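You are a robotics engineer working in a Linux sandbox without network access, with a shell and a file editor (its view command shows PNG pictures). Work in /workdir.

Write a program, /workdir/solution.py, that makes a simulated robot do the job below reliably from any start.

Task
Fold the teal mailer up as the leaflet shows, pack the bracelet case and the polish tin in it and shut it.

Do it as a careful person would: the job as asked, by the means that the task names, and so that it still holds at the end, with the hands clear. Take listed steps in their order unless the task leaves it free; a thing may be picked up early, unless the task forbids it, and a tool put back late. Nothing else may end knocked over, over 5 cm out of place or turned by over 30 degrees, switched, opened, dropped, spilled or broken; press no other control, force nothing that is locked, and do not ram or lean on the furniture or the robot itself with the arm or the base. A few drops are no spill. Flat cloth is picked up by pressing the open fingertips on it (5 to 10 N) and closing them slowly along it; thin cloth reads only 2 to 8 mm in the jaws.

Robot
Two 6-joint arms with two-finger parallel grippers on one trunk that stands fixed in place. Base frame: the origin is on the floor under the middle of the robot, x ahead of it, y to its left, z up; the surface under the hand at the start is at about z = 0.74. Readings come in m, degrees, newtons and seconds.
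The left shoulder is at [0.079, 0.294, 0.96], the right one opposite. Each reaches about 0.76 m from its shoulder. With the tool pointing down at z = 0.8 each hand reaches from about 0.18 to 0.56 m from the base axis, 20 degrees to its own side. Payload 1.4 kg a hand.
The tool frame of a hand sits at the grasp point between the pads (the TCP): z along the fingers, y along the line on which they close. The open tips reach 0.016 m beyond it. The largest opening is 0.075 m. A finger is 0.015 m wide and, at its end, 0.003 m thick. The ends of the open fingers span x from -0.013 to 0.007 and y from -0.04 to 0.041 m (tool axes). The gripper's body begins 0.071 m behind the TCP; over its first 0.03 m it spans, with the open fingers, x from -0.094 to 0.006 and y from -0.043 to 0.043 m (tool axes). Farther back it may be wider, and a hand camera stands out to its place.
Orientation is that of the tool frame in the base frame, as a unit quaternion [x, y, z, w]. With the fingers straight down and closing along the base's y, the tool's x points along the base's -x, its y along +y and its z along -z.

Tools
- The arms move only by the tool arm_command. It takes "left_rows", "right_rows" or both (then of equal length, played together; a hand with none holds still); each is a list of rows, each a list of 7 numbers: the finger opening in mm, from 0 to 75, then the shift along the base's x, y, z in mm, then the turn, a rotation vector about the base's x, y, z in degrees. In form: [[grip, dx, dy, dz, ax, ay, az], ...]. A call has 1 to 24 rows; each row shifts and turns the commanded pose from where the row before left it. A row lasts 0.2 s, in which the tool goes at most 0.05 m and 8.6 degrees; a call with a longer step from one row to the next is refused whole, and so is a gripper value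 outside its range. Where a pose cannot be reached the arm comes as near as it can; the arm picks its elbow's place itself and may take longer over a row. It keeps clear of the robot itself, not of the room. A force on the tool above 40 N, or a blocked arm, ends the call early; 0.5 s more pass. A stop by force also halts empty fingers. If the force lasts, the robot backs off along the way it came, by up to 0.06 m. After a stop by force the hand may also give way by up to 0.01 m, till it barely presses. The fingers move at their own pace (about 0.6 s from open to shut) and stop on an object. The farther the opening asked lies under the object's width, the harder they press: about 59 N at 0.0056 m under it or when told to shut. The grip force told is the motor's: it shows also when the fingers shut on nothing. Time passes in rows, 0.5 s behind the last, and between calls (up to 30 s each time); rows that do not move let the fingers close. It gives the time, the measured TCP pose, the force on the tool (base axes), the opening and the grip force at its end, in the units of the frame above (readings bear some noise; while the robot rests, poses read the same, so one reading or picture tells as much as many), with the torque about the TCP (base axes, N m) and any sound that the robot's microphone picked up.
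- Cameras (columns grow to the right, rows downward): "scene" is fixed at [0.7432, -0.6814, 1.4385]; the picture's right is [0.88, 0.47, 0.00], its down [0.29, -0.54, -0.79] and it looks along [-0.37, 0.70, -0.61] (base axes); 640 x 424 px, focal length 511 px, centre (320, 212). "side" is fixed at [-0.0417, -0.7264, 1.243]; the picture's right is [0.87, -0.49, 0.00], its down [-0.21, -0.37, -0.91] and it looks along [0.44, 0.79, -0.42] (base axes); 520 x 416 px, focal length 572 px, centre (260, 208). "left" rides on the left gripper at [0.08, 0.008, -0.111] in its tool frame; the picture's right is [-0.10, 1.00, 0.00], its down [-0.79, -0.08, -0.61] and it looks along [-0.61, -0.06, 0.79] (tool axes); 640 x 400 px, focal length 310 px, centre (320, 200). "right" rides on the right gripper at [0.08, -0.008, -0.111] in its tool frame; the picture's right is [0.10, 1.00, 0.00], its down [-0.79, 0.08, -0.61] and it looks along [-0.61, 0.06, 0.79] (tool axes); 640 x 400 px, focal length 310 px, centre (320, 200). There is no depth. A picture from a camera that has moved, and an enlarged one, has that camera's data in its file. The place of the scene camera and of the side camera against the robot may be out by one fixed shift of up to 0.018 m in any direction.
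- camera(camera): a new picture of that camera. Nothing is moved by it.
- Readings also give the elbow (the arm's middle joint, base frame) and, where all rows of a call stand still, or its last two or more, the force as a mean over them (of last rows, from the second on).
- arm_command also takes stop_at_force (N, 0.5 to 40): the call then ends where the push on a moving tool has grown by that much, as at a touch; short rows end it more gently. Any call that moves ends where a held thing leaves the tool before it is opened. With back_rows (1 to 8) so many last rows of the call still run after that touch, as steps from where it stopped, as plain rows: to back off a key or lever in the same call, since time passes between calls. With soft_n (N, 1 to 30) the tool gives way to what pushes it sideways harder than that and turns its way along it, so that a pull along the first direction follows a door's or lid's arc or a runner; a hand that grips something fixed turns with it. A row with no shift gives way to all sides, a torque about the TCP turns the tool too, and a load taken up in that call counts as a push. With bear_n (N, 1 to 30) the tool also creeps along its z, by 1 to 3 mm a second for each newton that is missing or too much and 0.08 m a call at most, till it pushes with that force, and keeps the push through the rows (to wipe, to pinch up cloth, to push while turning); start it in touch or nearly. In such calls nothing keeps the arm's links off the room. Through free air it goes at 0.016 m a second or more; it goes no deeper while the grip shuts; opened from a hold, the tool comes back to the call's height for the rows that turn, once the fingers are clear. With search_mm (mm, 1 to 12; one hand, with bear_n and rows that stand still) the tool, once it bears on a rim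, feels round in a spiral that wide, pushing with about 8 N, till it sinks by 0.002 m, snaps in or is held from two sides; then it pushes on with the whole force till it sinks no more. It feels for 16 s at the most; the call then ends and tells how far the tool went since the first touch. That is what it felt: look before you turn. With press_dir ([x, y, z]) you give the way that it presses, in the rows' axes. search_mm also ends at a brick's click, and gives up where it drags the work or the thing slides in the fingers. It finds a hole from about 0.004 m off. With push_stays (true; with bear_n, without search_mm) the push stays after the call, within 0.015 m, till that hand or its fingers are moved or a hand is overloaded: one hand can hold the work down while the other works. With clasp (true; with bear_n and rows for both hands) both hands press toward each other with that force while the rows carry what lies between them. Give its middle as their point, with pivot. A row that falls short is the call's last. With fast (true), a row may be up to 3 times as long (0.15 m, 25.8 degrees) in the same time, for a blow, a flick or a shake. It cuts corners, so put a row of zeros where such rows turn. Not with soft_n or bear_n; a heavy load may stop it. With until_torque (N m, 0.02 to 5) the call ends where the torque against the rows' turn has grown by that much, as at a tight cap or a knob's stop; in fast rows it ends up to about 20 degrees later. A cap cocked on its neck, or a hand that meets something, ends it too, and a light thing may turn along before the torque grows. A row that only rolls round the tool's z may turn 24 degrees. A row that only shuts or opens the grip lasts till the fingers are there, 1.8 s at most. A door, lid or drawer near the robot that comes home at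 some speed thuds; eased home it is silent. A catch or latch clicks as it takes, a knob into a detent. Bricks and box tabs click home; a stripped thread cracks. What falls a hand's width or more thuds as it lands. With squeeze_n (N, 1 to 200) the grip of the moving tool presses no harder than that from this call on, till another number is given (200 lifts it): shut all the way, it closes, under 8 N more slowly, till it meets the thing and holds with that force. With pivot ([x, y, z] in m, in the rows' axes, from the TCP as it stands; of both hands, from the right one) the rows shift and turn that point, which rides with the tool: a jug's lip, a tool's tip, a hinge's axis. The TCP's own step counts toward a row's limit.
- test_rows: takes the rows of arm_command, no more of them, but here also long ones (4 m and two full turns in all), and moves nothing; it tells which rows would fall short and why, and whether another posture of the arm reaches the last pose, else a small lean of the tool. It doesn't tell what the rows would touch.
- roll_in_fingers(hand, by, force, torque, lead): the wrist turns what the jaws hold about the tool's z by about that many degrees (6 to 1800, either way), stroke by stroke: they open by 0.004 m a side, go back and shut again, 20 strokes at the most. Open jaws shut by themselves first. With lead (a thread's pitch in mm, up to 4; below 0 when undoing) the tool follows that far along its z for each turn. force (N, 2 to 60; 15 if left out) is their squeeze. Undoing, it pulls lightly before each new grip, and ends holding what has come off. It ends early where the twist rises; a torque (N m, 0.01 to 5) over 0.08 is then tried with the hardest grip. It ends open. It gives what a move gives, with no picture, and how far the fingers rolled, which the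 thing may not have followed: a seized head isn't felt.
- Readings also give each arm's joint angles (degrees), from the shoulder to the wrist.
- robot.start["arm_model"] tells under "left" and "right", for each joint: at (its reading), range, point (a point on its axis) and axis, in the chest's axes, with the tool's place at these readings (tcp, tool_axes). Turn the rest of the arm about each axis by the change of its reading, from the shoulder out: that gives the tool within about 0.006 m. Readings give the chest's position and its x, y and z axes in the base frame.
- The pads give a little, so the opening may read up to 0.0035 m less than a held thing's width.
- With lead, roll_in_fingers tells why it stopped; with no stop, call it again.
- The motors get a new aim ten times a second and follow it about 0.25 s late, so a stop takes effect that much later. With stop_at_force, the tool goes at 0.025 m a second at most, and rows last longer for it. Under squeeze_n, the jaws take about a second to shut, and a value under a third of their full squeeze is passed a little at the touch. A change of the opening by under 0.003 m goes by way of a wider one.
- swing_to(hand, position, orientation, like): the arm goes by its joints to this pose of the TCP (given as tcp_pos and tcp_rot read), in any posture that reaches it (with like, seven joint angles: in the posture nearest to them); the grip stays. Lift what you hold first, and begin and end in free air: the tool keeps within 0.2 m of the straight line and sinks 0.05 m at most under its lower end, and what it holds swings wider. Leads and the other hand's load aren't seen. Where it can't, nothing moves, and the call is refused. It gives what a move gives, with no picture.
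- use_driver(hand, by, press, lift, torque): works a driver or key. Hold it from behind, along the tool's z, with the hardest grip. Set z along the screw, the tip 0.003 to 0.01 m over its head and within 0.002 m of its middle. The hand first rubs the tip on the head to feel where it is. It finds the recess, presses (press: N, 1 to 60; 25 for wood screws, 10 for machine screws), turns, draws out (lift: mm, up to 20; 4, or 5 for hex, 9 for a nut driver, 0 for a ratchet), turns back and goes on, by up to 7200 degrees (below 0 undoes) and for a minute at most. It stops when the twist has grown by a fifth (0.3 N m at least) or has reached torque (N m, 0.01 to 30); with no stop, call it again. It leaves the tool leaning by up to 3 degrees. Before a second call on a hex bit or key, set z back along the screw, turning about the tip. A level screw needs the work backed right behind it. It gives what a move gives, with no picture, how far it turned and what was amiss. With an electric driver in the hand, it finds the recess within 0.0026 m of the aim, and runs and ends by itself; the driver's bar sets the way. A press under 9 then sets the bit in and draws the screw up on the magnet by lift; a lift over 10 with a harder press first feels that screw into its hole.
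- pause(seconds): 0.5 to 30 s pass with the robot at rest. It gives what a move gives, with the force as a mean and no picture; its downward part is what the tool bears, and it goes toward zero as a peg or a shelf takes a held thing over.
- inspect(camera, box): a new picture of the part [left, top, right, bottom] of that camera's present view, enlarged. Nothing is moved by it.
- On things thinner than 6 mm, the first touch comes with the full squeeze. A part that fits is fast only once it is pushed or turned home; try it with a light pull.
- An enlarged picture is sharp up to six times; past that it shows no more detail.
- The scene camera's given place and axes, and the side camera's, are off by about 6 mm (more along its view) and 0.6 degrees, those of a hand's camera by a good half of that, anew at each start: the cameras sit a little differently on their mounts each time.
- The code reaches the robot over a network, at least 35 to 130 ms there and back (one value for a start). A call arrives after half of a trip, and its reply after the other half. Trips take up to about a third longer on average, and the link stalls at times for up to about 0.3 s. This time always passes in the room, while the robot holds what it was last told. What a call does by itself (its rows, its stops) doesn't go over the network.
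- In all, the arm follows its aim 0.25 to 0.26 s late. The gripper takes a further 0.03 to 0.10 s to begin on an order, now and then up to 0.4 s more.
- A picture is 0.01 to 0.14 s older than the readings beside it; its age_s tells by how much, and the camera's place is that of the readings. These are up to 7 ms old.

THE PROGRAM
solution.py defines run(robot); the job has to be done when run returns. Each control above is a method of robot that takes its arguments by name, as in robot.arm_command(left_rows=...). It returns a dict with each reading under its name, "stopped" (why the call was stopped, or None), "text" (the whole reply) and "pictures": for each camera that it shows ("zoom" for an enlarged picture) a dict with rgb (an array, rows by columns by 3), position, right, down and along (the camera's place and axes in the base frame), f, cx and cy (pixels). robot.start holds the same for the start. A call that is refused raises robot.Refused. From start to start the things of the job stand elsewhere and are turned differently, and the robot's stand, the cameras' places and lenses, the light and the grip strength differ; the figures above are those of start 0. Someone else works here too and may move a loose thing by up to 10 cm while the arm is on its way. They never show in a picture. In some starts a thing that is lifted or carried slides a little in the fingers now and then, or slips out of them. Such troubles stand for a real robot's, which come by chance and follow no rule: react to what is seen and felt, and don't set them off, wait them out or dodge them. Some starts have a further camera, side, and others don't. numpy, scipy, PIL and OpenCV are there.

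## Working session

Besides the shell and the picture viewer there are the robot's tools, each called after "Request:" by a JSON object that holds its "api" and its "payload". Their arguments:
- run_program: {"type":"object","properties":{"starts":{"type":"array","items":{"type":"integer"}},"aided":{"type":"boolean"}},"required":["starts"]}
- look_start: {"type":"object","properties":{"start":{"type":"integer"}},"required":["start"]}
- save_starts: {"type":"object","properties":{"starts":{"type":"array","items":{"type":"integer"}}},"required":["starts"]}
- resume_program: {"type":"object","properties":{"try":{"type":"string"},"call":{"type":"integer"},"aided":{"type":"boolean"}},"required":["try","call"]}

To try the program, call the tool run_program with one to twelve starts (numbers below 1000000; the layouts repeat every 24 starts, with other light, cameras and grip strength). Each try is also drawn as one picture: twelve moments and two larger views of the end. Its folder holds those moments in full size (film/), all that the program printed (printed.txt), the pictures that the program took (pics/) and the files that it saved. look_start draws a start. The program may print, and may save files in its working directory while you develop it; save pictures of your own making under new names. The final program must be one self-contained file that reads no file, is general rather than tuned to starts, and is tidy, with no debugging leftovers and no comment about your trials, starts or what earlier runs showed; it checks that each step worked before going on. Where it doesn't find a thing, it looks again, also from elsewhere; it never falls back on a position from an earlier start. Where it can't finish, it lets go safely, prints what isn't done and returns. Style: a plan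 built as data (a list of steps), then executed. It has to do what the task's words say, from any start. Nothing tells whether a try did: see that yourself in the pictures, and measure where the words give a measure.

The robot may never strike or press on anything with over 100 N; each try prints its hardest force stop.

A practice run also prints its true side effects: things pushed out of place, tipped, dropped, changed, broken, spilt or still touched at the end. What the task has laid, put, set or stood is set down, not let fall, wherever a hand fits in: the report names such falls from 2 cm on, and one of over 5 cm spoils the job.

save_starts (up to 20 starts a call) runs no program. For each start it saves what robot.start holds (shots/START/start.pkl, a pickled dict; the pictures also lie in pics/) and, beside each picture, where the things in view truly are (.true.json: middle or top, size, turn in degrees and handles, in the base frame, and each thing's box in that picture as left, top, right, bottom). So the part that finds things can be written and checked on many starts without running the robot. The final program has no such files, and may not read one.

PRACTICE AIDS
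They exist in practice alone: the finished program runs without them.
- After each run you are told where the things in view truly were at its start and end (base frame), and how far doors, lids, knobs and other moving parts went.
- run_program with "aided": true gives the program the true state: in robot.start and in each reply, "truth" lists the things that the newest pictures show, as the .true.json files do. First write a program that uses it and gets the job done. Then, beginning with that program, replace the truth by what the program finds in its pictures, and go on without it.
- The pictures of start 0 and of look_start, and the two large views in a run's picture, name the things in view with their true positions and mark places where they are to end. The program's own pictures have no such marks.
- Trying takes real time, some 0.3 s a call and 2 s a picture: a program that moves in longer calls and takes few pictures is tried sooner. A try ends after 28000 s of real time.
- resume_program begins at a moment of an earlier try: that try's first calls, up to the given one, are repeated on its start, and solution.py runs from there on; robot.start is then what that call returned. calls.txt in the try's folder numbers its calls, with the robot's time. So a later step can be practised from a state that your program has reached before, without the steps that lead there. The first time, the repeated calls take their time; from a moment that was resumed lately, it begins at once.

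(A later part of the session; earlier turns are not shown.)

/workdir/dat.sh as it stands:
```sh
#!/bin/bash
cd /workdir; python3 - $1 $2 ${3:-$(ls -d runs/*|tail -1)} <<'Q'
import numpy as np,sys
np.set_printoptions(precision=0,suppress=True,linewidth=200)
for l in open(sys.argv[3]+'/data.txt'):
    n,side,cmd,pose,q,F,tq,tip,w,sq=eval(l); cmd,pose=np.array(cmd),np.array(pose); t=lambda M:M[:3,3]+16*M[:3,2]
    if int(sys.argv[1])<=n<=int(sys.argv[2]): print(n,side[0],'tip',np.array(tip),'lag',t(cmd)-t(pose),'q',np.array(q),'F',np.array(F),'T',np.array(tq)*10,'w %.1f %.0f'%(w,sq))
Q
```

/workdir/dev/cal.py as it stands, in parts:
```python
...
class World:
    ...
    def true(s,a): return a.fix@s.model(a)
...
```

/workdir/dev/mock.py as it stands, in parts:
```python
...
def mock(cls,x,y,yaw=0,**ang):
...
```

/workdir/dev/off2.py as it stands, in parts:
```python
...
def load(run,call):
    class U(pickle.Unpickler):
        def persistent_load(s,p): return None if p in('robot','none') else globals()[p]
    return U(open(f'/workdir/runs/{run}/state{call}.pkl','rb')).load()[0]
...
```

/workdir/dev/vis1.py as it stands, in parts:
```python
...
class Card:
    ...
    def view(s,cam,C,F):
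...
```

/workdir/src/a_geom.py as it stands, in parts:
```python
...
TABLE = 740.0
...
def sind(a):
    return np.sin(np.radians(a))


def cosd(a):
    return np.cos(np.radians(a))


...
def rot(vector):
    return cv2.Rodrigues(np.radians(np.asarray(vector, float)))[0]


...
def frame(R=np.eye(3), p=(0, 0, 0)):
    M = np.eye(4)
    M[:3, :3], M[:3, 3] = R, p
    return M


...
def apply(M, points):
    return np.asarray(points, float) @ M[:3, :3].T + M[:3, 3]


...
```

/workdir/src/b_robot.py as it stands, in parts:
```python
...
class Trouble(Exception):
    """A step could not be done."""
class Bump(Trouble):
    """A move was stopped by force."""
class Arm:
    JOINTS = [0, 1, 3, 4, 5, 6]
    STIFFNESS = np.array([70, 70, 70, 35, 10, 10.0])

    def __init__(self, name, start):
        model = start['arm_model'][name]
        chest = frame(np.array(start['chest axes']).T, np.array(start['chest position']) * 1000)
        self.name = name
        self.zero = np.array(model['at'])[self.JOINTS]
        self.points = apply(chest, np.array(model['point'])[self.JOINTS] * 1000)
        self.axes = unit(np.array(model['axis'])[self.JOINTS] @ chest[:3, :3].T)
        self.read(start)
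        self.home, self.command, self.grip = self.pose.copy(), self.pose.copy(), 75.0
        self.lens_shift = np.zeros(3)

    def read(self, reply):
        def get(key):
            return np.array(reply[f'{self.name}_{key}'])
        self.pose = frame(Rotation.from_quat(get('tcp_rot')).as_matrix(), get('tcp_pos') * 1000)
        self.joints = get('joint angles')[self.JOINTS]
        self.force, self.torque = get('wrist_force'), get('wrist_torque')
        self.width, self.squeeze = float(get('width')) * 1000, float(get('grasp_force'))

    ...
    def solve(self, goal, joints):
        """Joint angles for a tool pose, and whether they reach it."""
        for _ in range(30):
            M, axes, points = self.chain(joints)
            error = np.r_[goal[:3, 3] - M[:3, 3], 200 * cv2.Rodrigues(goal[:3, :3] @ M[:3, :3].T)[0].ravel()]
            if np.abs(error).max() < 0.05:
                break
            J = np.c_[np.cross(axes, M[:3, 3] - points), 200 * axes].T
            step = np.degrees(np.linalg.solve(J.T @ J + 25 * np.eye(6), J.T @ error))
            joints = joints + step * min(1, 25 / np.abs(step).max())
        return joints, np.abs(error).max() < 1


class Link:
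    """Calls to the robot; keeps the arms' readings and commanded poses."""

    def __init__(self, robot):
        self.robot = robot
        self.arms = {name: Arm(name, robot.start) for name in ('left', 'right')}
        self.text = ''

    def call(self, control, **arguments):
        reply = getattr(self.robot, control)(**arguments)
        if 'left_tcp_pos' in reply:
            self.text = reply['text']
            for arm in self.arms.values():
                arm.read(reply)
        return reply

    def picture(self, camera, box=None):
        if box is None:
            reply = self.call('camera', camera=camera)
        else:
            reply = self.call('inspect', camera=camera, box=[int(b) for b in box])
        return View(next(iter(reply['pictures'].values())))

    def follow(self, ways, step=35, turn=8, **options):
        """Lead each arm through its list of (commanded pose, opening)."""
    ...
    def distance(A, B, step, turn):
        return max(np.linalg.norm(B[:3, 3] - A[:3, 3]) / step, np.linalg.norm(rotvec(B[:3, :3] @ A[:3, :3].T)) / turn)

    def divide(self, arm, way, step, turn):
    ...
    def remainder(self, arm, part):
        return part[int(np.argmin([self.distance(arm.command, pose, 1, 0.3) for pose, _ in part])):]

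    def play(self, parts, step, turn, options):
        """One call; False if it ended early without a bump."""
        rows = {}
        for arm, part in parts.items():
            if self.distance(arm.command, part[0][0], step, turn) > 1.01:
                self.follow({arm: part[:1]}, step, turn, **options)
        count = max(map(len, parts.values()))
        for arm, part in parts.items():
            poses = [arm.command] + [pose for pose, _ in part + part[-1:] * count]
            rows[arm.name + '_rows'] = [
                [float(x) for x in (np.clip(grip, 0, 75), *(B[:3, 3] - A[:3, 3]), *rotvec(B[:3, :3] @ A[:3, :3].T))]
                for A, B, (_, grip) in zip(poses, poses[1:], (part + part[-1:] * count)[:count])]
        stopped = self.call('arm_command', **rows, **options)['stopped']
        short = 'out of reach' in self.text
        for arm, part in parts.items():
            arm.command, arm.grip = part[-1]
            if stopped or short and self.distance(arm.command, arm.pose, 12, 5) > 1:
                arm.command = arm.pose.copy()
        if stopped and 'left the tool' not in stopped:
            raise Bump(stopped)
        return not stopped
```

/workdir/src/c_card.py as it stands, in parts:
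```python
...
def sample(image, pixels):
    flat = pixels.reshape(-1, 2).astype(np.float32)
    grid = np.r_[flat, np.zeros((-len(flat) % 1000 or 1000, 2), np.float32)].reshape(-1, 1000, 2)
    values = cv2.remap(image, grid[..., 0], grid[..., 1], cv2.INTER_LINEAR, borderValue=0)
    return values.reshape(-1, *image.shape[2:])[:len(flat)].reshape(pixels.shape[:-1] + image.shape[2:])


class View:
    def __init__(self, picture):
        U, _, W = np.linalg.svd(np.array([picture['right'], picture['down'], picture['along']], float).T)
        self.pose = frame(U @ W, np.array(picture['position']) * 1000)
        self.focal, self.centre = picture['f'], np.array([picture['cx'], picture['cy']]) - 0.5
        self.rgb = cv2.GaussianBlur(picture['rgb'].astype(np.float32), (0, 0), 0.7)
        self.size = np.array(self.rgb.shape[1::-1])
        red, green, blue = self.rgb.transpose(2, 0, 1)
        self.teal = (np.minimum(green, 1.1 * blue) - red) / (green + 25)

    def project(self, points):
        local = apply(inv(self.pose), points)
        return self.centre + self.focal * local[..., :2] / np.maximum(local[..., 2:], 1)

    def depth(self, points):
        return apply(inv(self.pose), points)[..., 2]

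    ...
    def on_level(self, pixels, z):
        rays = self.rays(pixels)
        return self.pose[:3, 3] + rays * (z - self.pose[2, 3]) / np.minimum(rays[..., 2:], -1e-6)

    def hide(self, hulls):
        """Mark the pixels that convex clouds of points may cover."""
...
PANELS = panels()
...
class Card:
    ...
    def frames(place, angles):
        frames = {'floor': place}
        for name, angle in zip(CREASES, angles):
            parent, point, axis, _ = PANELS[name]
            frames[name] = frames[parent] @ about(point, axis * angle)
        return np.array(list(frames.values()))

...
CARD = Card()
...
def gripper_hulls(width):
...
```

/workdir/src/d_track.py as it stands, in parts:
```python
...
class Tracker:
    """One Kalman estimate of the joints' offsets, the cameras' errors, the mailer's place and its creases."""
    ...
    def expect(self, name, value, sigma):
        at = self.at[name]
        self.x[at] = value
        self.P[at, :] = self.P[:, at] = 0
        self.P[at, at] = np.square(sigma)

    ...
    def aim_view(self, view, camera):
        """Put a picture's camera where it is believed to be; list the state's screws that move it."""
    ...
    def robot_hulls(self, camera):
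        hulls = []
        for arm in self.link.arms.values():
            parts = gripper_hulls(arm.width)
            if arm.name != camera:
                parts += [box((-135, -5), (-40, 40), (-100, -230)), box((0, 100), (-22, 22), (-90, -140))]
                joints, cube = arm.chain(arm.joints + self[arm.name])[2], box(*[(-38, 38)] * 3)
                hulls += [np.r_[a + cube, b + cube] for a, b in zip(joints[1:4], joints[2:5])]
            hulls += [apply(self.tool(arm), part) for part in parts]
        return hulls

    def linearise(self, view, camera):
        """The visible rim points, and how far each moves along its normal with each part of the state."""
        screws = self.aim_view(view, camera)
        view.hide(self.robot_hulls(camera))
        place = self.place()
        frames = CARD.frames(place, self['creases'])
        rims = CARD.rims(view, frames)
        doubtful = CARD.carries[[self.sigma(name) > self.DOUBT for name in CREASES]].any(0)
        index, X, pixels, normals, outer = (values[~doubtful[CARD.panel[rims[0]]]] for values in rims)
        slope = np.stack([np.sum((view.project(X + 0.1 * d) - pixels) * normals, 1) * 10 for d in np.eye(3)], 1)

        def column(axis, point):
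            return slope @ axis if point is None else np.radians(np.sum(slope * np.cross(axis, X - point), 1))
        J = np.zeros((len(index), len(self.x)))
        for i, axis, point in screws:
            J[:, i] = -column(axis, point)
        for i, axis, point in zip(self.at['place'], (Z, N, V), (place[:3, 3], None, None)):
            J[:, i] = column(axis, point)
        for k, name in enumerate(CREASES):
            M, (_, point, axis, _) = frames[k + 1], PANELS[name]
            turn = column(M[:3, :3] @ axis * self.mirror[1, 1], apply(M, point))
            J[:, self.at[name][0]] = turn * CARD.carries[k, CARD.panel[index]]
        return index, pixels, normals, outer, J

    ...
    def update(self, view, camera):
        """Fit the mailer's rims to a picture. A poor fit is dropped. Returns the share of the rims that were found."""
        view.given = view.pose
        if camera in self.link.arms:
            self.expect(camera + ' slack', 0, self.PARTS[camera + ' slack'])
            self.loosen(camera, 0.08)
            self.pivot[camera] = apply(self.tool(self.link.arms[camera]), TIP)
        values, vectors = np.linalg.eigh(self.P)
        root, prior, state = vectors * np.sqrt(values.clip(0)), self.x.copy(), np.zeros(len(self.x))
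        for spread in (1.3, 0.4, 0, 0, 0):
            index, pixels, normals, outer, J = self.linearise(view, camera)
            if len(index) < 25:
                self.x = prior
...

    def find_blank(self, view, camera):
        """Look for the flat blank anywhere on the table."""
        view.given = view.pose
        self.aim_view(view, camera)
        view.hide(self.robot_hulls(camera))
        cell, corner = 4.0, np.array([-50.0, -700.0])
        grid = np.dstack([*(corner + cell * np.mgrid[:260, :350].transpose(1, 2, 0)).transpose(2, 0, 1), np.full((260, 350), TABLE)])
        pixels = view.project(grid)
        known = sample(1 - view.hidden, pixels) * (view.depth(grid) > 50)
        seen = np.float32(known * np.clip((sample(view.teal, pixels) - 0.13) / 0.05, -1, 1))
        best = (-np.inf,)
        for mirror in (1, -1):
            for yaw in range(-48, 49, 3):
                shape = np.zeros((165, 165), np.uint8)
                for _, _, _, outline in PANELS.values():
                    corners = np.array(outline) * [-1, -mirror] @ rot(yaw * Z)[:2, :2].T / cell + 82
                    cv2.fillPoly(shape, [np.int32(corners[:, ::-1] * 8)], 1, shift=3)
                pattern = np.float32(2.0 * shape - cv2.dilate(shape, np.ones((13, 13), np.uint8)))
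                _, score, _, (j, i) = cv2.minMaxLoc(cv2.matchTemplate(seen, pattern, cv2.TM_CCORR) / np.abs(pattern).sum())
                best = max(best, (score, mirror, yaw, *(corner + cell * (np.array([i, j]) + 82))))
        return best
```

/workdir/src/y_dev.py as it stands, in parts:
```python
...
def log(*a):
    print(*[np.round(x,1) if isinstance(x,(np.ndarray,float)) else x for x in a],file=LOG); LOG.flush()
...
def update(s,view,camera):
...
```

View /workdir/pics/m.png

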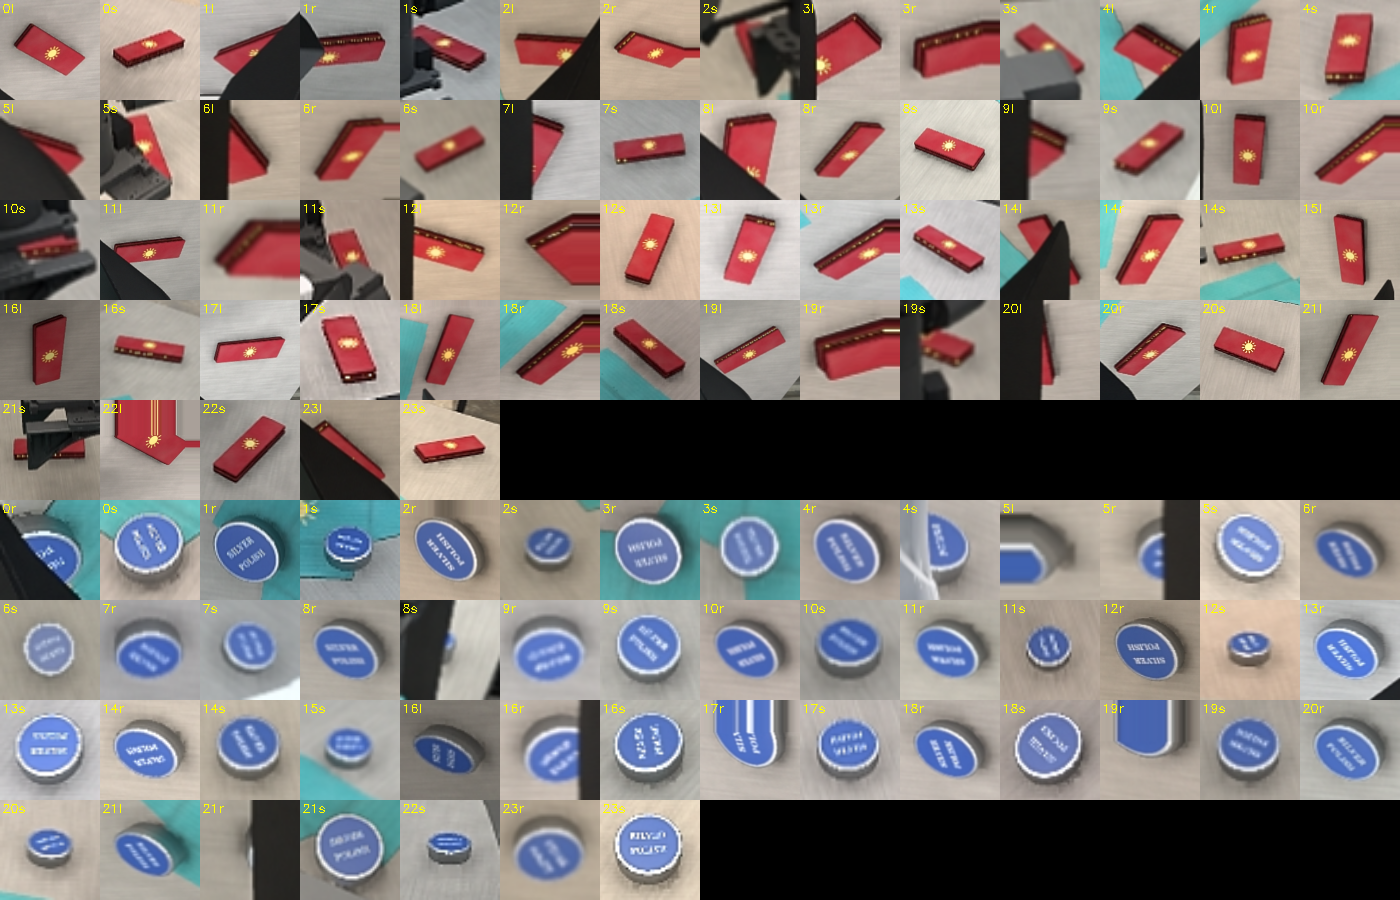

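```bash
cd /workdir; cat dev/top.py | head -30; python3 - <<'Q'
import json,glob
for k in range(24):
    T={}
    for f in glob.glob(f'/workdir/shots/{k}/pics/*.true.json'):
        d=json.load(open(f)); d=d['things'] if isinstance(d,dict) else d
        T.update({x['name']:x for x in d})
    c=lambda n:[round(1000*v) for v in T[n]['centre'][:2]]
    print(k,'M',c('teal mailer'),T['teal mailer']['yaw'],'case',c('bracelet case'),T['bracelet case']['yaw'],'tin',c('polish tin'),[c(n) for n in T if 'copper' in n or 'brass' in n])
Q
python3 dev/top.py 0 1 3 4 13 15 21 22
```

```text
exec(open('/workdir/dev/mock.py').read())
def top(k,cam='scene',cell=3):
    st=pickle.load(open(f'/workdir/shots/{k}/start.pkl','rb')); v=View(st['pictures'][cam])
    xs,ys=np.arange(850,100,-cell),np.arange(650,-750,-cell); G=np.dstack([*np.meshgrid(xs,ys,indexing='ij'),np.full((len(xs),len(ys)),TABLE)])
    im=np.uint8(sample(v.rgb,v.project(G))[...,::-1]).copy()
    for x in range(200,801,100): cv2.putText(im,str(x),(0,int((850-x)/cell)+3),0,.3,(0,0,255)); im[int((850-x)/cell),::4]=(0,0,255)
    for y in range(-600,601,200): im[::4,int((650-y)/cell)]=(0,0,255)
    cv2.putText(im,str(k),(30,20),0,.7,(0,255,255),2); return im
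if __name__=='__main__':
    ims=[top(int(k)) for k in sys.argv[1:]]
    cv2.imwrite('/workdir/pics/m.png',np.vstack([np.hstack(ims[i:i+3]) for i in range(0,len(ims),3)]))
0 M [433, 14] 171.0 case [419, 403] 59.0 tin [448, -279] [[450, -600]]
1 M [475, -143] 146.0 case [651, 157] -69.0 tin [382, -392] []
2 M [498, 6] 172.0 case [462, 305] 80.0 tin [323, -316] []
3 M [488, -144] 168.0 case [516, 311] -57.0 tin [368, -356] []
4 M [482, 81] 165.0 case [533, 311] -148.0 tin [366, -295] []
5 M [370, 46] -3.0 case [614, 385] 66.0 tin [549, -308] []
6 M [503, 14] 158.0 case [576, 343] 15.0 tin [442, -440] []
7 M [482, -27] 160.0 case [528, 293] -37.0 tin [570, -374] [[500, -700]]
8 M [421, 46] 167.0 case [548, 357] -2.0 tin [363, -313] []
9 M [504, -74] 18.0 case [656, 294] 42.0 tin [496, -424] [[500, -650], [392, -797]]
10 M [444, 77] -164.0 case [458, 427] -10.0 tin [344, -245] []
11 M [440, 57] 152.0 case [532, 421] 91.0 tin [422, -312] []
12 M [465, -106] -22.0 case [559, 333] -121.0 tin [396, -386] []
13 M [457, 171] 147.0 case [523, 462] -21.0 tin [417, -217] []
14 M [472, 66] -159.0 case [441, 301] 9.0 tin [437, -324] []
15 M [464, -172] 0.0 case [431, 302] -16.0 tin [495, -390] [[500, -700], [547, -847], [441, -852]]
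16 M [415, 28] 149.0 case [403, 366] -160.0 tin [492, -329] []
17 M [461, -88] 179.0 case [386, 277] -88.0 tin [333, -488] []
18 M [340, 120] 167.0 case [352, 353] 166.0 tin [365, -271] []
19 M [336, -18] 28.0 case [529, 441] -48.0 tin [295, -328] []
20 M [469, 75] 174.0 case [567, 364] 168.0 tin [384, -290] []
21 M [383, -30] -144.0 case [354, 333] -7.0 tin [476, -294] [[400, -650]]
22 M [390, -61] -179.0 case [285, 264] -115.0 tin [242, -418] []
23 M [421, -35] 151.0 case [535, 297] -132.0 tin [511, -408] []Traceback (most recent call last):
  File "/workdir/dev/top.py", line 11, in <module>
    cv2.imwrite('/workdir/pics/m.png',np.vstack([np.hstack(ims[i:i+3]) for i in range(0,len(ims),3)]))
                                      ~~~~~~~~~^^^^^^^^^^^^^^^^^^^^^^^^^^^^^^^^^^^^^^^^^^^^^^^^^^^^^^
    return _nx.concatenate(arrs, 0, dtype=dtype, casting=casting)
           ~~~~~~~~~~~~~~~^^^^^^^^^^^^^^^^^^^^^^^^^^^^^^^^^^^^^^^
ValueError: all the input array dimensions except for the concatenation axis must match exactly, but along dimension 1, the array at index 0 has size 1401 and the array at index 2 has size 934
```

View /workdir/pics/m.png

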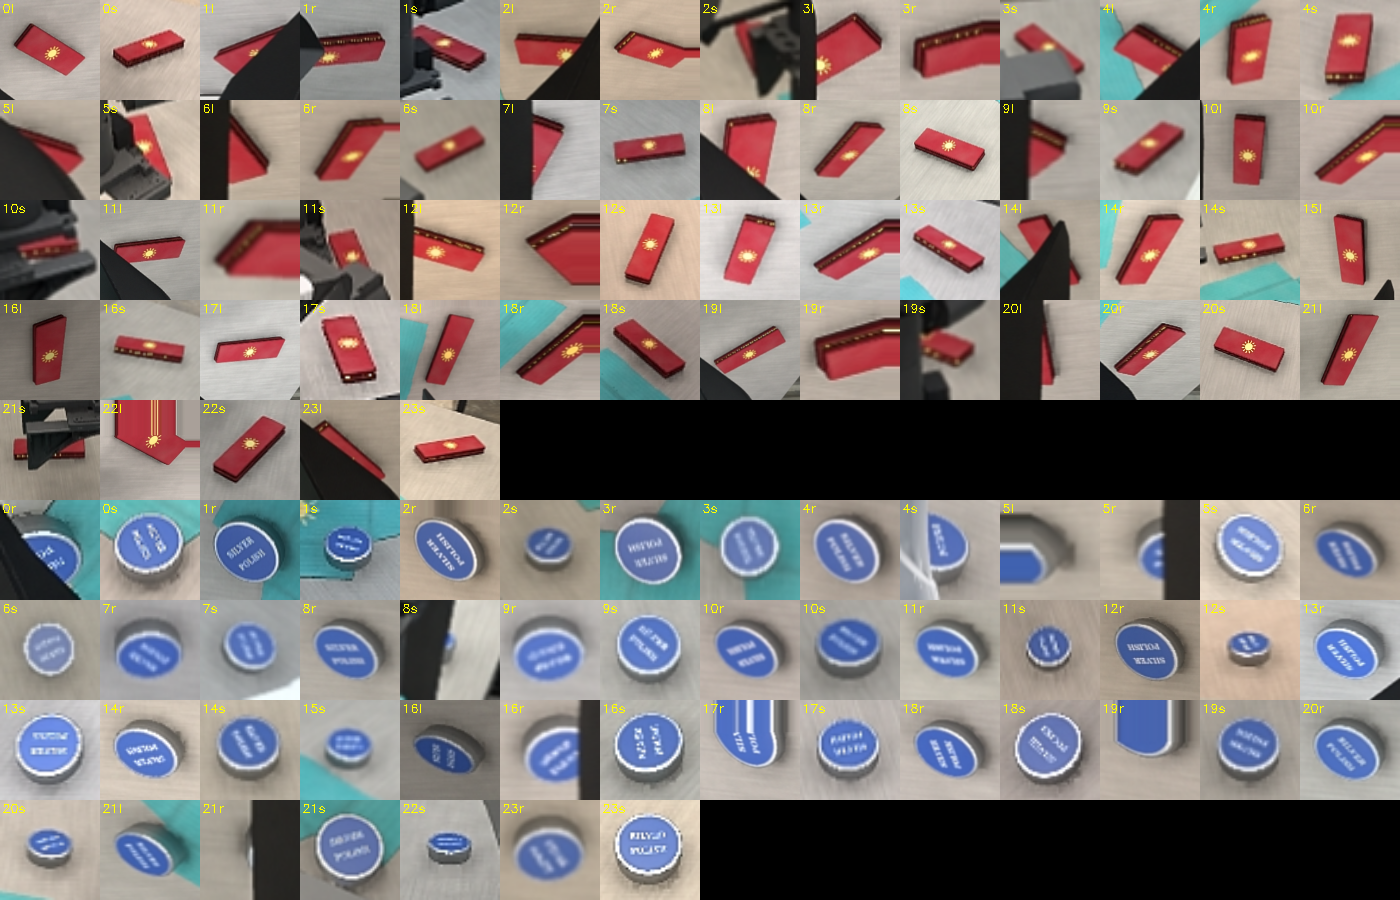

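```bash
cd /workdir; python3 dev/top.py 0 1 3 13 15 22 && echo ok
```

```text
ok
```

View /workdir/pics/m.png

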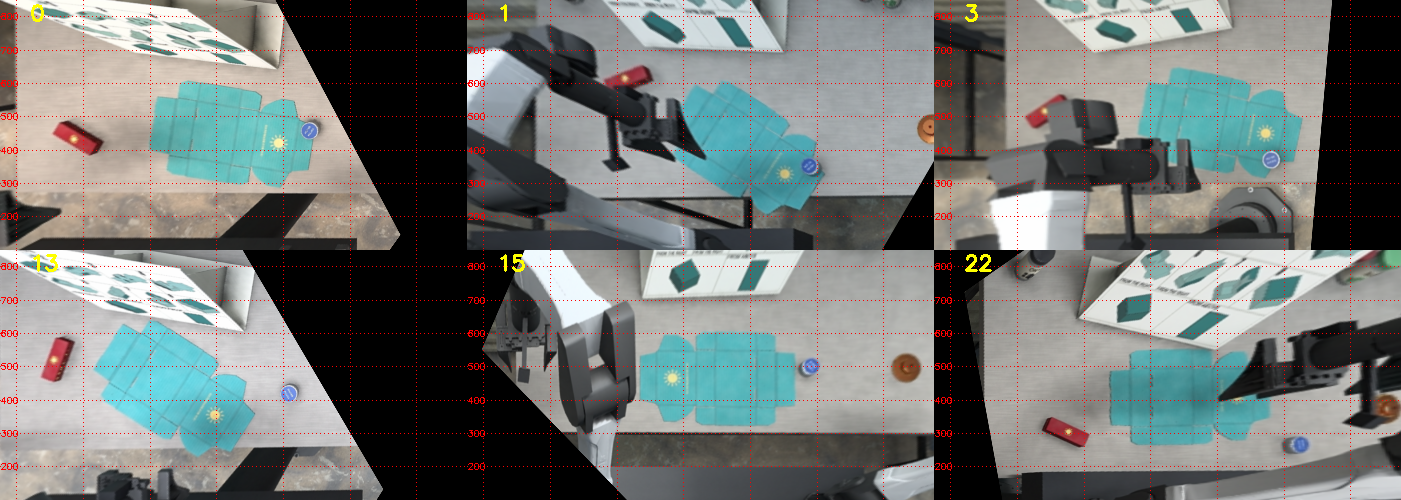

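```bash
cd /workdir
ls runs/054_start8 | grep -v -E "png|pkl" ; for r in 053 054; do f=$(ls runs/${r}_start8/*.py 2>/dev/null | head -1); [ -n "$f" ] && awk '/^def run/{p=1} p' $f | grep -v ^STATE | cut -c1-260; done; grep -E ">>|\[" runs/054_start8/log.txt | cut -c1-150 | sed 's/ B\[.*//' | grep -v -E "^[0-9]+ (scene|side|left|right)" | head -30; ./dat.sh 290 317 runs/054_start8 | cut -c1-150; awk '{print}' runs/051_start8/log.txt | grep -E ">>|miss" | cut -c1-130
```

```text
calls.txt
data.txt
film
log.txt
pics
printed.txt
solution.py
def run(robot):
    j=restore(robot); a,h=j.front,j.back; cheat(j)
    for n in('front wall','wall top','inner wall','near side','far side','near front ear','far front ear'): j.state.expect(n,90,1)
    j.disturb(8); j.survey(); j.park(h)
    def T(z,f=0): return way(hand((0,-62,z),-V*.5-N*.86),0,Z*f)
    j.approach(a,T(58),40); j.move({a:[T(66)]}); j.settle(a,T(66))
    for f in (5,12,17):
        j.move({a:[T(58,f)]*3},step=8); j.peek('top%d'%f,a)
    log(j.link.text)
    j.rise(a,110); j.peek('off',a); j.park(a)
    j.pin(h,(0,18),V,-V,33,force=9,height=100)
    def P(v,z,f=0,roll=8,g=40): return way(hand((0,v,z),-N,lean(-V,roll),V,g),g,-V*-f)
    j.approach(a,P(-48,7,roll=0),90); j.move({a:[P(-48,7,roll=0),P(-50,6)]}); j.settle(a,P(-50,6))
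    for f in(0,4,8,12):
        j.move({a:[P(-59,6,f)]*3},step=8); j.peek('foot%d'%f,a)
    j.move({a:[P(-48,7,roll=0,g=50)]}); j.peek('off',a); j.rise(a); j.rise(h,110); save(j)
def run(robot):
    j=restore(robot); a,h=j.front,j.back; cheat(j)
    for n in('front wall','wall top','inner wall','near side','far side','near front ear','far front ear'): j.state.expect(n,90,1)
    j.park(h,a); j.disturb(18); j.survey()
    def T(z,f=0): return way(hand((0,-61,z),-V*.5-N*.86),0,Z*f)
    j.approach(a,T(58),40); j.move({a:[T(66)]}); j.settle(a,T(66))
    for f in (3,6,10,14,18):
        j.move({a:[T(58,f)]*3},step=8); j.peek('top%d'%f,a,half=100)
    j.rise(a,110); j.peek('off',a); j.park(a); save(j)
306 >> top3 wt=82 iw=97  F [ 2. -0.  4.] tip [ -2. -62.  58.] w 0.0
  [307] heard: click, click
308 >> top6 wt=89 iw=90  F [ 0. -0.  8.] tip [ -2. -63.  56.] w 0.0
310 >> top10  F [ 5. -1. 12.] tip [ -2. -62.  55.] w 0.0
312 >> top14  F [ 6. -2. 16.] tip [ -2. -61.  54.] w 0.0
314 >> top18  F [ 6. -2. 20.] tip [ -2. -61.  52.] w 0.0
316 >> off  F [ 5. -1. -1.] tip [ -1. -62. 107.] w 0.0
299 r tip [ 52. 289. 165.] lag [ 2. -1.  5.] q [ 8. 16. 99. 68. 88. 10.] F [-0. -2. -2.] T [ 1. -1.  0.] w 0.0 42
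299 l tip [  52. -293.  168.] lag [ 2. -3.  2.] q [-6. 20. 92. 63. 88. -7.] F [ 1.  0. -1.] T [ 0. -0.  1.] w 49.9 0
301 l tip [  1. -66.  99.] lag [ 1. -5. -1.] q [20. 39. 79. 56. 88. 46.] F [-8.  2.  0.] T [ 0. -1. -1.] w 0.0 39
303 l tip [  0. -65.  68.] lag [-0. -4. -2.] q [20. 42. 82. 51. 88. 46.] F [1. 1. 2.] T [ 0.  1. -0.] w 0.0 39
304 l tip [  1. -61.  66.] lag [ 1. -4. -3.] q [21. 42. 82. 50. 88. 47.] F [0. 0. 1.] T [ 0.  0. -0.] w 0.0 39
305 l tip [ -2. -62.  58.] lag [  1.  -1. -10.] q [21. 43. 82. 49. 88. 47.] F [-2.  1.  4.] T [ 0.  1. -0.] w 0.0 39
307 l tip [ -2. -63.  56.] lag [  3.  -0. -18.] q [21. 43. 82. 49. 88. 47.] F [0. 0. 8.] T [2. 2. 0.] w 0.0 39
309 l tip [ -2. -62.  55.] lag [  7.   1. -30.] q [21. 44. 82. 49. 88. 47.] F [-5.  2. 12.] T [1. 1. 0.] w 0.0 39
311 l tip [ -2. -61.  54.] lag [ 10.   3. -41.] q [21. 44. 82. 49. 88. 47.] F [-6.  3. 16.] T [1. 1. 0.] w 0.0 39
313 l tip [ -2. -61.  52.] lag [ 13.   4. -53.] q [21. 45. 81. 50. 88. 47.] F [-6.  2. 20.] T [2. 2. 0.] w 0.0 39
315 l tip [ -1. -62. 107.] lag [ 2. -1.  3.] q [21. 40. 75. 60. 88. 47.] F [-5.  2. -1.] T [-1.  0.  1.] w 0.0 39
317 l tip [  50. -289.  167.] lag [0. 1. 4.] q [ -8.  27.  82.  66.  88. -12.] F [6. 2. 0.] T [-1. -0.  0.] w 0.0 39
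202 >> under  F [-2. -2. -2.] tip [   1. -162.    7.] w 0.0
205 >> c88_20 iw=6 wt=6 fw=90 ffe=92  F [-5. -1. -2.] tip [ -0. -60. 102.] w 0.0
   miss [0.3 5.9 3.5]
207 >> c86_55 iw=14 wt=27 nfe=101 ffe=99  F [-0. -1.  3.] tip [ -2. -54.  84.] w 53.2
   miss [ 2.   0.5 -8.8]
209 >> c84_85 wt=57 nfe=93 ffe=107 fs=80  F [-0. -1.  3.] tip [ -2. -47.  59.] w 61.6
   miss [ 1.8 -2.  -5.2]
211 >> c62_50 iw=4 wt=36 fw=72 nfe=90 ffe=86  F [-2.  0. -1.] tip [  2. -93.  82.] w 41.5
   miss [-2.  -0.5  2.9]
213 >> c80_72 wt=47 iw=7 fw=90 ffe=96  F [-2. -1.  3.] tip [  0. -58.  69.] w 58.2
   miss [-0.5  1.9 -3.1]
215 >> c84_92 wt=68 iw=15 nfe=95 ffe=99 fs=86  F [ 2. -1.  1.] tip [ -0. -49.  50.] w 60.7
   miss [ 0.2  2.2 -0.9]
219 >> c86_118 iw=19 wt=99 nfe=92 ffe=92 ns=90 fs=90  F [ 3. -1.  2.] tip [ -2. -47.  30.] w 50.6
   miss [1.9 2.3 3.7]
221 >> c87_142 iw=39 wt=102  F [ 5. -4.  3.] tip [ -3. -49.  20.] w 40.0
   miss [ 2.8 -0.5  2.6]
223 >> slid iw=41  F [ 2. -1.  3.] tip [ -2. -49.   5.] w 39.5
225 >> shut iw=106 wt=74  F [-3.  1.  0.] tip [  2. -64.   6.] w 6.2
227 >> open  F [-2.  1. -1.] tip [  2. -66.   7.] w 60.3
229 >> done  F [ 2. -1. -2.] tip [  5. -68.  85.] w 60.3
```

```bash
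cd /workdir; cp -r src src_old; python3 - <<'Q'
p='src/b_robot.py'; s=open(p).read()
s=s.replace("""    STIFFNESS = np.array([70, 70, 70, 35, 10, 10.0])
""","""    STIFFNESS = np.array([70, 70, 70, 35, 10, 10.0])
    EASY_RANGE = np.array([[-140, -80, 36, -83, 10, -113], [160, 110, 141, 83, 170, 113]])
""")
s=s.replace("        self.name = name\n","        self.name, self.side = name, 1 if name == 'left' else -1\n")
s=s.replace("""        self.lens_shift = np.zeros(3)
""","""        self.easy_joints, self.shoulder = self.joints, self.points[0]
        self.lens_shift, self.load = np.zeros(3), None
""")
s=s.replace("""        return joints, np.abs(error).max() < 1
""","""        return joints, np.abs(error).max() < 1

    def margin(self, *poses):
        \"\"\"Degrees that the joints have to spare at the worst of these tool poses.\"\"\"
        least, joints = np.inf, self.easy_joints
        for pose in poses:
            joints, reached = self.solve(pose, joints)
            if not reached:
                return -90.0
            least = min(least, (joints - self.EASY_RANGE[0]).min(), (self.EASY_RANGE[1] - joints).min())
        return least
""")
s=s.replace("""        self.text = ''
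""","""        self.text, self.clicks = '', 0
""")
s=s.replace("""            self.text = reply['text']
""","""            self.text = reply['text']
            self.clicks += sum(line.count('click') for line in self.text.splitlines() if line.startswith('heard'))
""")
s=s.replace("""        return part[int(np.argmin([self.distance(arm.command, pose, 1, 0.3) for pose, _ in part])):]
""","""        reached = int(np.argmin([self.distance(arm.command, pose, 1, 0.3) for pose, _ in part]))
        return part[min(reached + 2 * ('out of reach' in self.text), len(part) - 1):]
""")
s=s.replace("""        for arm, part in parts.items():
            arm.command, arm.grip = part[-1]
            if stopped or short and self.distance(arm.command, arm.pose, 12, 5) > 1:
                arm.command = arm.pose.copy()
        if stopped and 'left the tool' not in stopped:
            raise Bump(stopped)
        return not stopped
""","""        whole = True
        for arm, part in parts.items():
            arm.command, arm.grip = part[-1]
            if stopped or short and self.distance(arm.command, arm.pose, 14, 5) > 1:
                arm.command, whole = arm.pose.copy(), False
        if stopped and 'left the tool' not in stopped:
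            raise Bump(stopped)
        return whole
""")
s=s.replace("""                self.follow({arm: part[:1]}, step, turn, **options)
""","""                parts[arm] = (self.divide(arm, part[:1], step, turn) + part[1:])[:24]
""")
open(p,'w').write(s)

p='src/d_track.py'; s=open(p).read()
s=s.replace("""            parts = gripper_hulls(arm.width)
""","""            parts = gripper_hulls(arm.width) + ([arm.load] if arm.load is not None else [])
""")
s=s.replace("""        view.given = view.pose
        if camera in self.link.arms:
            self.expect(camera + ' slack'""","""        if camera in self.link.arms:
            self.expect(camera + ' slack'""")
s=s.replace("""    def linearise(self, view, camera):
        \"\"\"The visible rim points, and how far each moves along its normal with each part of the state.\"\"\"
        screws = self.aim_view(view, camera)
        view.hide(self.robot_hulls(camera))
""","""    def prepare(self, view, camera):
        screws = self.aim_view(view, camera)
        view.hide(self.robot_hulls(camera))
        return screws

    def linearise(self, view, camera):
        \"\"\"The visible rim points, and how far each moves along its normal with each part of the state.\"\"\"
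        screws = self.prepare(view, camera)
""")
s=s[:s.index("    def find_blank(")]+'''    def find_mailer(self, view, camera, mirrors, near):
        """Match the mailer's silhouette, as it would look near a place, all over the table: (score, mirror, yaw, x, y)."""
        self.prepare(view, camera)
        cell, corner = 4.0, np.array([-50.0, -700.0])
        grid = level_grid(corner, cell, (260, 350), TABLE)
        pixels = view.project(grid)
        known = sample(1 - view.hidden, pixels) * (view.depth(grid) > 50)
        seen = np.float32(known * np.clip((sample(view.teal, pixels) - 0.13) / 0.05, -1, 1))
        best = (-np.inf,)
        for mirror in mirrors:
            for yaw in range(-48, 49, 3):
                place = frame(rot(yaw * Z), (*near, TABLE)) @ np.diag([-1, -mirror, 1, 1])
                shape = np.zeros((165, 165), np.uint8)
                for M, (_, _, _, outline) in zip(CARD.frames(place, self['creases']), PANELS.values()):
                    corners = view.on_level(view.project(apply(M, np.pad(outline, ((0, 0), (0, 1))))), TABLE)
                    cv2.fillPoly(shape, [np.int32(((corners[:, :2] - near) / cell + 82).clip(-999, 999)[:, ::-1] * 8)], 1, shift=3)
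                pattern = np.float32(2.0 * shape - cv2.dilate(shape, np.ones((13, 13), np.uint8)))
                _, score, _, (j, i) = cv2.minMaxLoc(cv2.matchTemplate(seen, pattern, cv2.TM_CCORR) / np.abs(pattern).sum())
                best = max(best, (score, mirror, yaw, *(corner + cell * (np.array([i, j]) + 82))))
        return best


class Table:
    """Which spots of the table have been seen bare, and where its near edge runs."""
    CELL, CORNER, SHAPE = 3.0, np.array([90.0, -600.0]), (190, 400)

    def __init__(self):
        self.grid = level_grid(self.CORNER, self.CELL, self.SHAPE, TABLE)
        self.bare = np.zeros(self.SHAPE, bool)
        self.steps, self.counts = np.zeros((2, self.SHAPE[0]))

    def add(self, view, mailer_x):
        pixels, (x, y, _) = view.project(self.grid), self.grid.transpose(2, 0, 1)
        known = (sample(1 - view.hidden, pixels) > 0.99) & (view.depth(self.grid) > 50) & (sample(view.teal, pixels) < 0.1)
        known = cv2.erode(np.uint8(known), np.ones((7, 3), np.uint8)) > 0
        colour = np.log(sample(view.rgb, pixels) + 12)
        surely = known & (abs(x - mailer_x) < 80) & (abs(y) < 450)
        if surely.sum() < 300:
            return
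        odd = colour - np.median(colour[surely], 0)
        bare = known & (abs(odd.mean(2)) < 0.3) & (np.ptp(odd, axis=2) < 0.12)
        self.bare |= bare
        step = abs(np.roll(colour, -2, 0) - np.roll(colour, 2, 0)).max(2) > 0.13
        self.steps += (step & np.roll(bare, -3, 0) & known).sum(1)
        self.counts += (np.roll(bare, -3, 0) & known).sum(1)

    def edge(self, mailer_x):
        xs = self.grid[:, 0, 0]
        share = self.steps / (self.counts + 25) * (xs < mailer_x - 50)
        if share.max() < 0.25:
            raise Trouble("the table's edge was not seen")
        last = xs[share > 0.7 * share.max()].max()
        return float(np.average(xs, weights=share ** 2 * (abs(xs - last + 3) < 10)))

    def covered(self, points):
        """The share of these points at which the table was not seen bare."""
        i, j = np.int32((points[:, :2] - self.CORNER) / self.CELL).clip(0, np.array(self.SHAPE) - 1).T
        return 1 - self.bare[i, j].mean()


def red_tint(red, green, blue):
    excess = red - np.maximum(green, blue)
    return excess * (excess > 0.35 * red + 8) * (abs(green - blue) < 0.25 * excess + 10)


def blue_tint(red, green, blue):
    excess = blue - np.maximum(red, green)
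    return excess * (excess > 0.14 * blue + 6)


class Thing:
    """A flat thing to be packed, known by the colour and shape of its top."""
    HEIGHT = 17

    def __init__(self, name, length, width, tint):
        self.name, self.length, self.width, self.tint = name, length, width, tint
        self.round = length == width
        turns = np.arange(0, 360, 15)
        self.outline = (np.c_[cosd(turns), sind(turns), 0 * turns] if self.round
                        else np.array([(1, 1, 0), (-1, 1, 0), (-1, -1, 0), (1, -1, 0)])) * [length / 2, width / 2, 0]
        self.pose = None

    def match(self, view, plane, span, cell, yaws):
        """The best place for the top in a plane, and its score: about the share of the top that is seen there."""
        count = int(2 * span / cell) + 1
        grid = apply(plane, level_grid(np.array([-span, -span]), cell, (count, count), 0))
        pixels = view.project(grid)
        known = sample(1 - view.hidden, pixels) * (view.depth(grid) > 30)
        tint = self.tint(*sample(view.rgb, pixels).transpose(2, 0, 1)) * known
        if np.count_nonzero(tint) * cell ** 2 < 250:
            return 0.0, plane
        top = np.uint8(tint > 0.5 * np.percentile(tint[tint > 0], 70))
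        for contour in cv2.findContours(top, cv2.RETR_EXTERNAL, cv2.CHAIN_APPROX_SIMPLE)[0]:
            cv2.fillConvexPoly(top, cv2.convexHull(contour), 1)
        seen, half, best = np.float32(known * (2.0 * top - 1)), int((0.53 * self.length + 10) / cell), (0.0, plane)
        for yaw in [0] if self.round else yaws:
            corners = (self.outline @ rot(yaw * Z).T)[:, 1::-1] * (0.88 if self.round else 0.98) / cell + half
            inside = cv2.fillPoly(np.zeros((2 * half + 1,) * 2, np.uint8), [np.int32(corners * 16)], 1, shift=4)
            ring = cv2.dilate(inside, np.ones((int(12 / cell) | 1,) * 2, np.uint8)) - inside
            scores = (cv2.matchTemplate(seen, np.float32(inside), cv2.TM_CCORR)
                      - cv2.matchTemplate(np.float32(top), np.float32(ring), cv2.TM_CCORR)) / inside.sum()
            _, score, _, (j, i) = cv2.minMaxLoc(cv2.GaussianBlur(scores, (0, 0), 1.5 / cell))
            if score > best[0]:
                best = score, plane @ frame(rot(yaw * Z), ((i + half) * cell - span, (j + half) * cell - span, 0))
        return best

    def spot(self, view):
        """Look for the thing anywhere at the table's level; its pose is kept if enough of it shows."""
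        score, pose = self.match(view, frame(p=(450, 0, TABLE + self.HEIGHT)), 660, 3, range(0, 180, 6))
        if score > 0.3:
            score, pose = self.match(view, pose, 95, 1, range(-5, 6))
            self.pose = pose
        return score


'''
open(p,'w').write(s)

p='src/c_card.py'; s=open(p).read()
s=s.replace("self.pose = frame(U @ W, np.array(picture['position']) * 1000)","self.pose = self.given = frame(U @ W, np.array(picture['position']) * 1000)")
s=s.replace('''class View:''','''def level_grid(corner, cell, shape, z):
    x, y = np.mgrid[:shape[0], :shape[1]] * cell
    return np.dstack([corner[0] + x, corner[1] + y, np.full(shape, float(z))])


class View:''')
open(p,'w').write(s)
Q
cat > dev/t_items.py <<'Q'
exec(open('/workdir/dev/mock.py').read()); import json
EDGE=[275,270,304,304,304,233,350,312,279,312,283,275,245,262,254,300,245,241,220,207,283,250,190,258]
for k in range(24):
    class R: start=pickle.load(open(f'/workdir/shots/{k}/start.pkl','rb'))
    T={}
    for f in glob.glob(f'/workdir/shots/{k}/pics/*.true.json'):
        d=json.load(open(f)); d=d['things'] if isinstance(d,dict) else d; T.update({x['name']:x for x in d})
    st=Tracker(Link(R)); tb=Table(); out=[]; V_={c:View(p) for c,p in R.start['pictures'].items()}
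    b=st.find_mailer(V_['scene'],'scene',(1,-1),np.array([430,0.])); M=np.array(T['teal mailer']['centre'][:2])*1000
    for c,v in V_.items():
        st.prepare(v,c); tb.add(v,M[0])
        for t in(Thing('bracelet case',125,42,red_tint),Thing('polish tin',52,52,blue_tint)):
            s=t.spot(v)
            if t.pose is not None:
                e=np.linalg.norm(t.pose[:2,3]-np.array(T[t.name]['centre'][:2])*1000); y=(np.degrees(np.arctan2(t.pose[1,0],t.pose[0,0]))-T[t.name]['yaw']+90)%180-90
                out.append('%s%s %.1f/%d%s'%(t.name[0].upper(),c[:2],s,e,'' if t.round else '/%d'%y))
    print(k,'%.2f'%b[0],(b[3:]-M).round(),'edge %+d'%(tb.edge(M[0])-EDGE[k]),*out)
Q
time python3 dev/t_items.py
```

```text
0 0.94 [21. -6.] edge -137 Bsc 0.9/24/0 Psc 0.8/18 Ble 0.8/17/-1 Psi 0.8/11
1 0.83 [-41.   3.] edge -6 Psc 0.8/36 Pri 0.8/8 Bsi 0.8/33/2 Psi 0.8/13
2 0.85 [-12. -10.] edge -63 Psc 0.7/13 Bri 0.9/22/-2 Pri 0.8/9 Bsi 0.9/14/1
3 0.81 [ 2. -8.] edge +0 Psc 0.7/9 Bri 0.3/15/-3 Pri 0.8/6 Ble 0.3/17/-1 Bsi 0.8/24/2 Psi 0.8/12
4 0.74 [4. 7.] edge -3 Bsc 0.9/3/0 Bri 0.9/41/-3 Pri 0.8/9 Ble 0.3/23/8 Bsi 0.7/7/-2 Psi 0.6/796
5 0.90 [-8. -2.] edge +10 Bsi 0.8/49/2 Psi 0.8/21
6 0.65 [ 3. -2.] edge -8 Bsc 0.7/10/-1 Psc 0.5/5 Bri 0.8/18/-3 Pri 0.7/26 Bsi 0.5/14/7 Psi 0.8/12
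7 0.83 [-4. 15.] edge -13 Bsc 0.8/11/1 Psc 0.4/18 Pri 0.8/16 Bsi 0.8/26/-2 Psi 0.8/49
8 0.80 [-3. 22.] edge +21 Bsc 0.9/14/0 Psc 0.5/181 Bri 0.8/32/0 Pri 0.8/2 Bsi 0.8/36/1 Psi 0.8/17
9 0.72 [ -6. -10.] edge -176 Bsc 0.9/28/0 Psc 0.8/10 Pri 0.8/9 Bsi 0.8/28/1 Psi 0.8/16
10 0.92 [ 18. -13.] edge -84 Psc 0.8/21 Bri 0.6/29/-2 Pri 0.8/14 Ble 0.8/2/-1 Bsi 0.9/18/1
11 0.68 [-10. -33.] edge -143 Psc 0.8/31 Pri 0.8/9 Ble 0.7/12/0 Bsi 0.8/40/0 Psi 0.8/18
12 0.93 [-3. -6.] edge -4 Bsc 0.9/4/0 Psc 0.7/11 Pri 0.8/4 Ble 0.5/31/3 Bsi 0.8/41/1
13 0.95 [5. 1.] edge -8 Bsc 0.8/4/2 Psc 0.8/9 Bri 0.6/38/3 Pri 0.8/6 Ble 0.6/22/-1 Bsi 0.9/14/1 Psi 0.8/13
14 0.94 [10.  6.] edge -3 Bsc 0.8/9/2 Psc 0.8/6 Bri 0.8/28/-3 Pri 0.8/15 Bsi 0.8/20/2 Psi 0.8/14
15 0.89 [ 2. 16.] edge +2 Psc 0.8/24 Ble 0.8/15/0 Bsi 0.9/23/1 Psi 0.7/39
16 0.88 [-17.  24.] edge -4 Bsc 0.8/35/-1 Psc 0.8/16 Pri 0.5/16 Ble 0.8/30/-2 Bsi 0.9/16/0 Psi 0.8/15
17 0.66 [-11.  12.] edge +0 Psc 0.8/12 Pri 0.5/11 Ble 0.9/10/-2 Bsi 0.8/37/-1 Psi 0.8/15
18 0.92 [ 18. -12.] edge -35 Bsc 0.9/31/0 Psc 0.8/18 Bri 0.5/45/-3 Pri 0.8/25 Ble 0.9/3/0 Bsi 0.8/44/-4 Psi 0.8/23
19 0.75 [-2.  2.] edge +3 Psc 0.8/2 Ble 0.8/21/-4 Bsi 0.9/7/0 Psi 0.8/11
20 0.81 [-23.   5.] edge +5 Bsc 0.7/22/0 Psc 0.8/26 Bri 0.8/44/-2 Pri 0.9/17 Psi 0.8/21
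21 0.38 [-17. -18.] edge -109 Ble 0.9/20/2 Ple 0.7/12 Bsi 0.9/13/1
22 0.83 [20.  1.] edge -3 Bsc 0.9/17/1 Psc 0.8/22 Ble 0.7/30/-1 Psi 0.8/11
23 0.95 [-15.  -1.] edge -18 Bsc 0.8/14/2 Psc 0.8/12 Pri 0.8/17 Bsi 0.8/68/5 Psi 0.8/27
real	0m28.861s
user	0m29.069s
sys	0m0.601s
```

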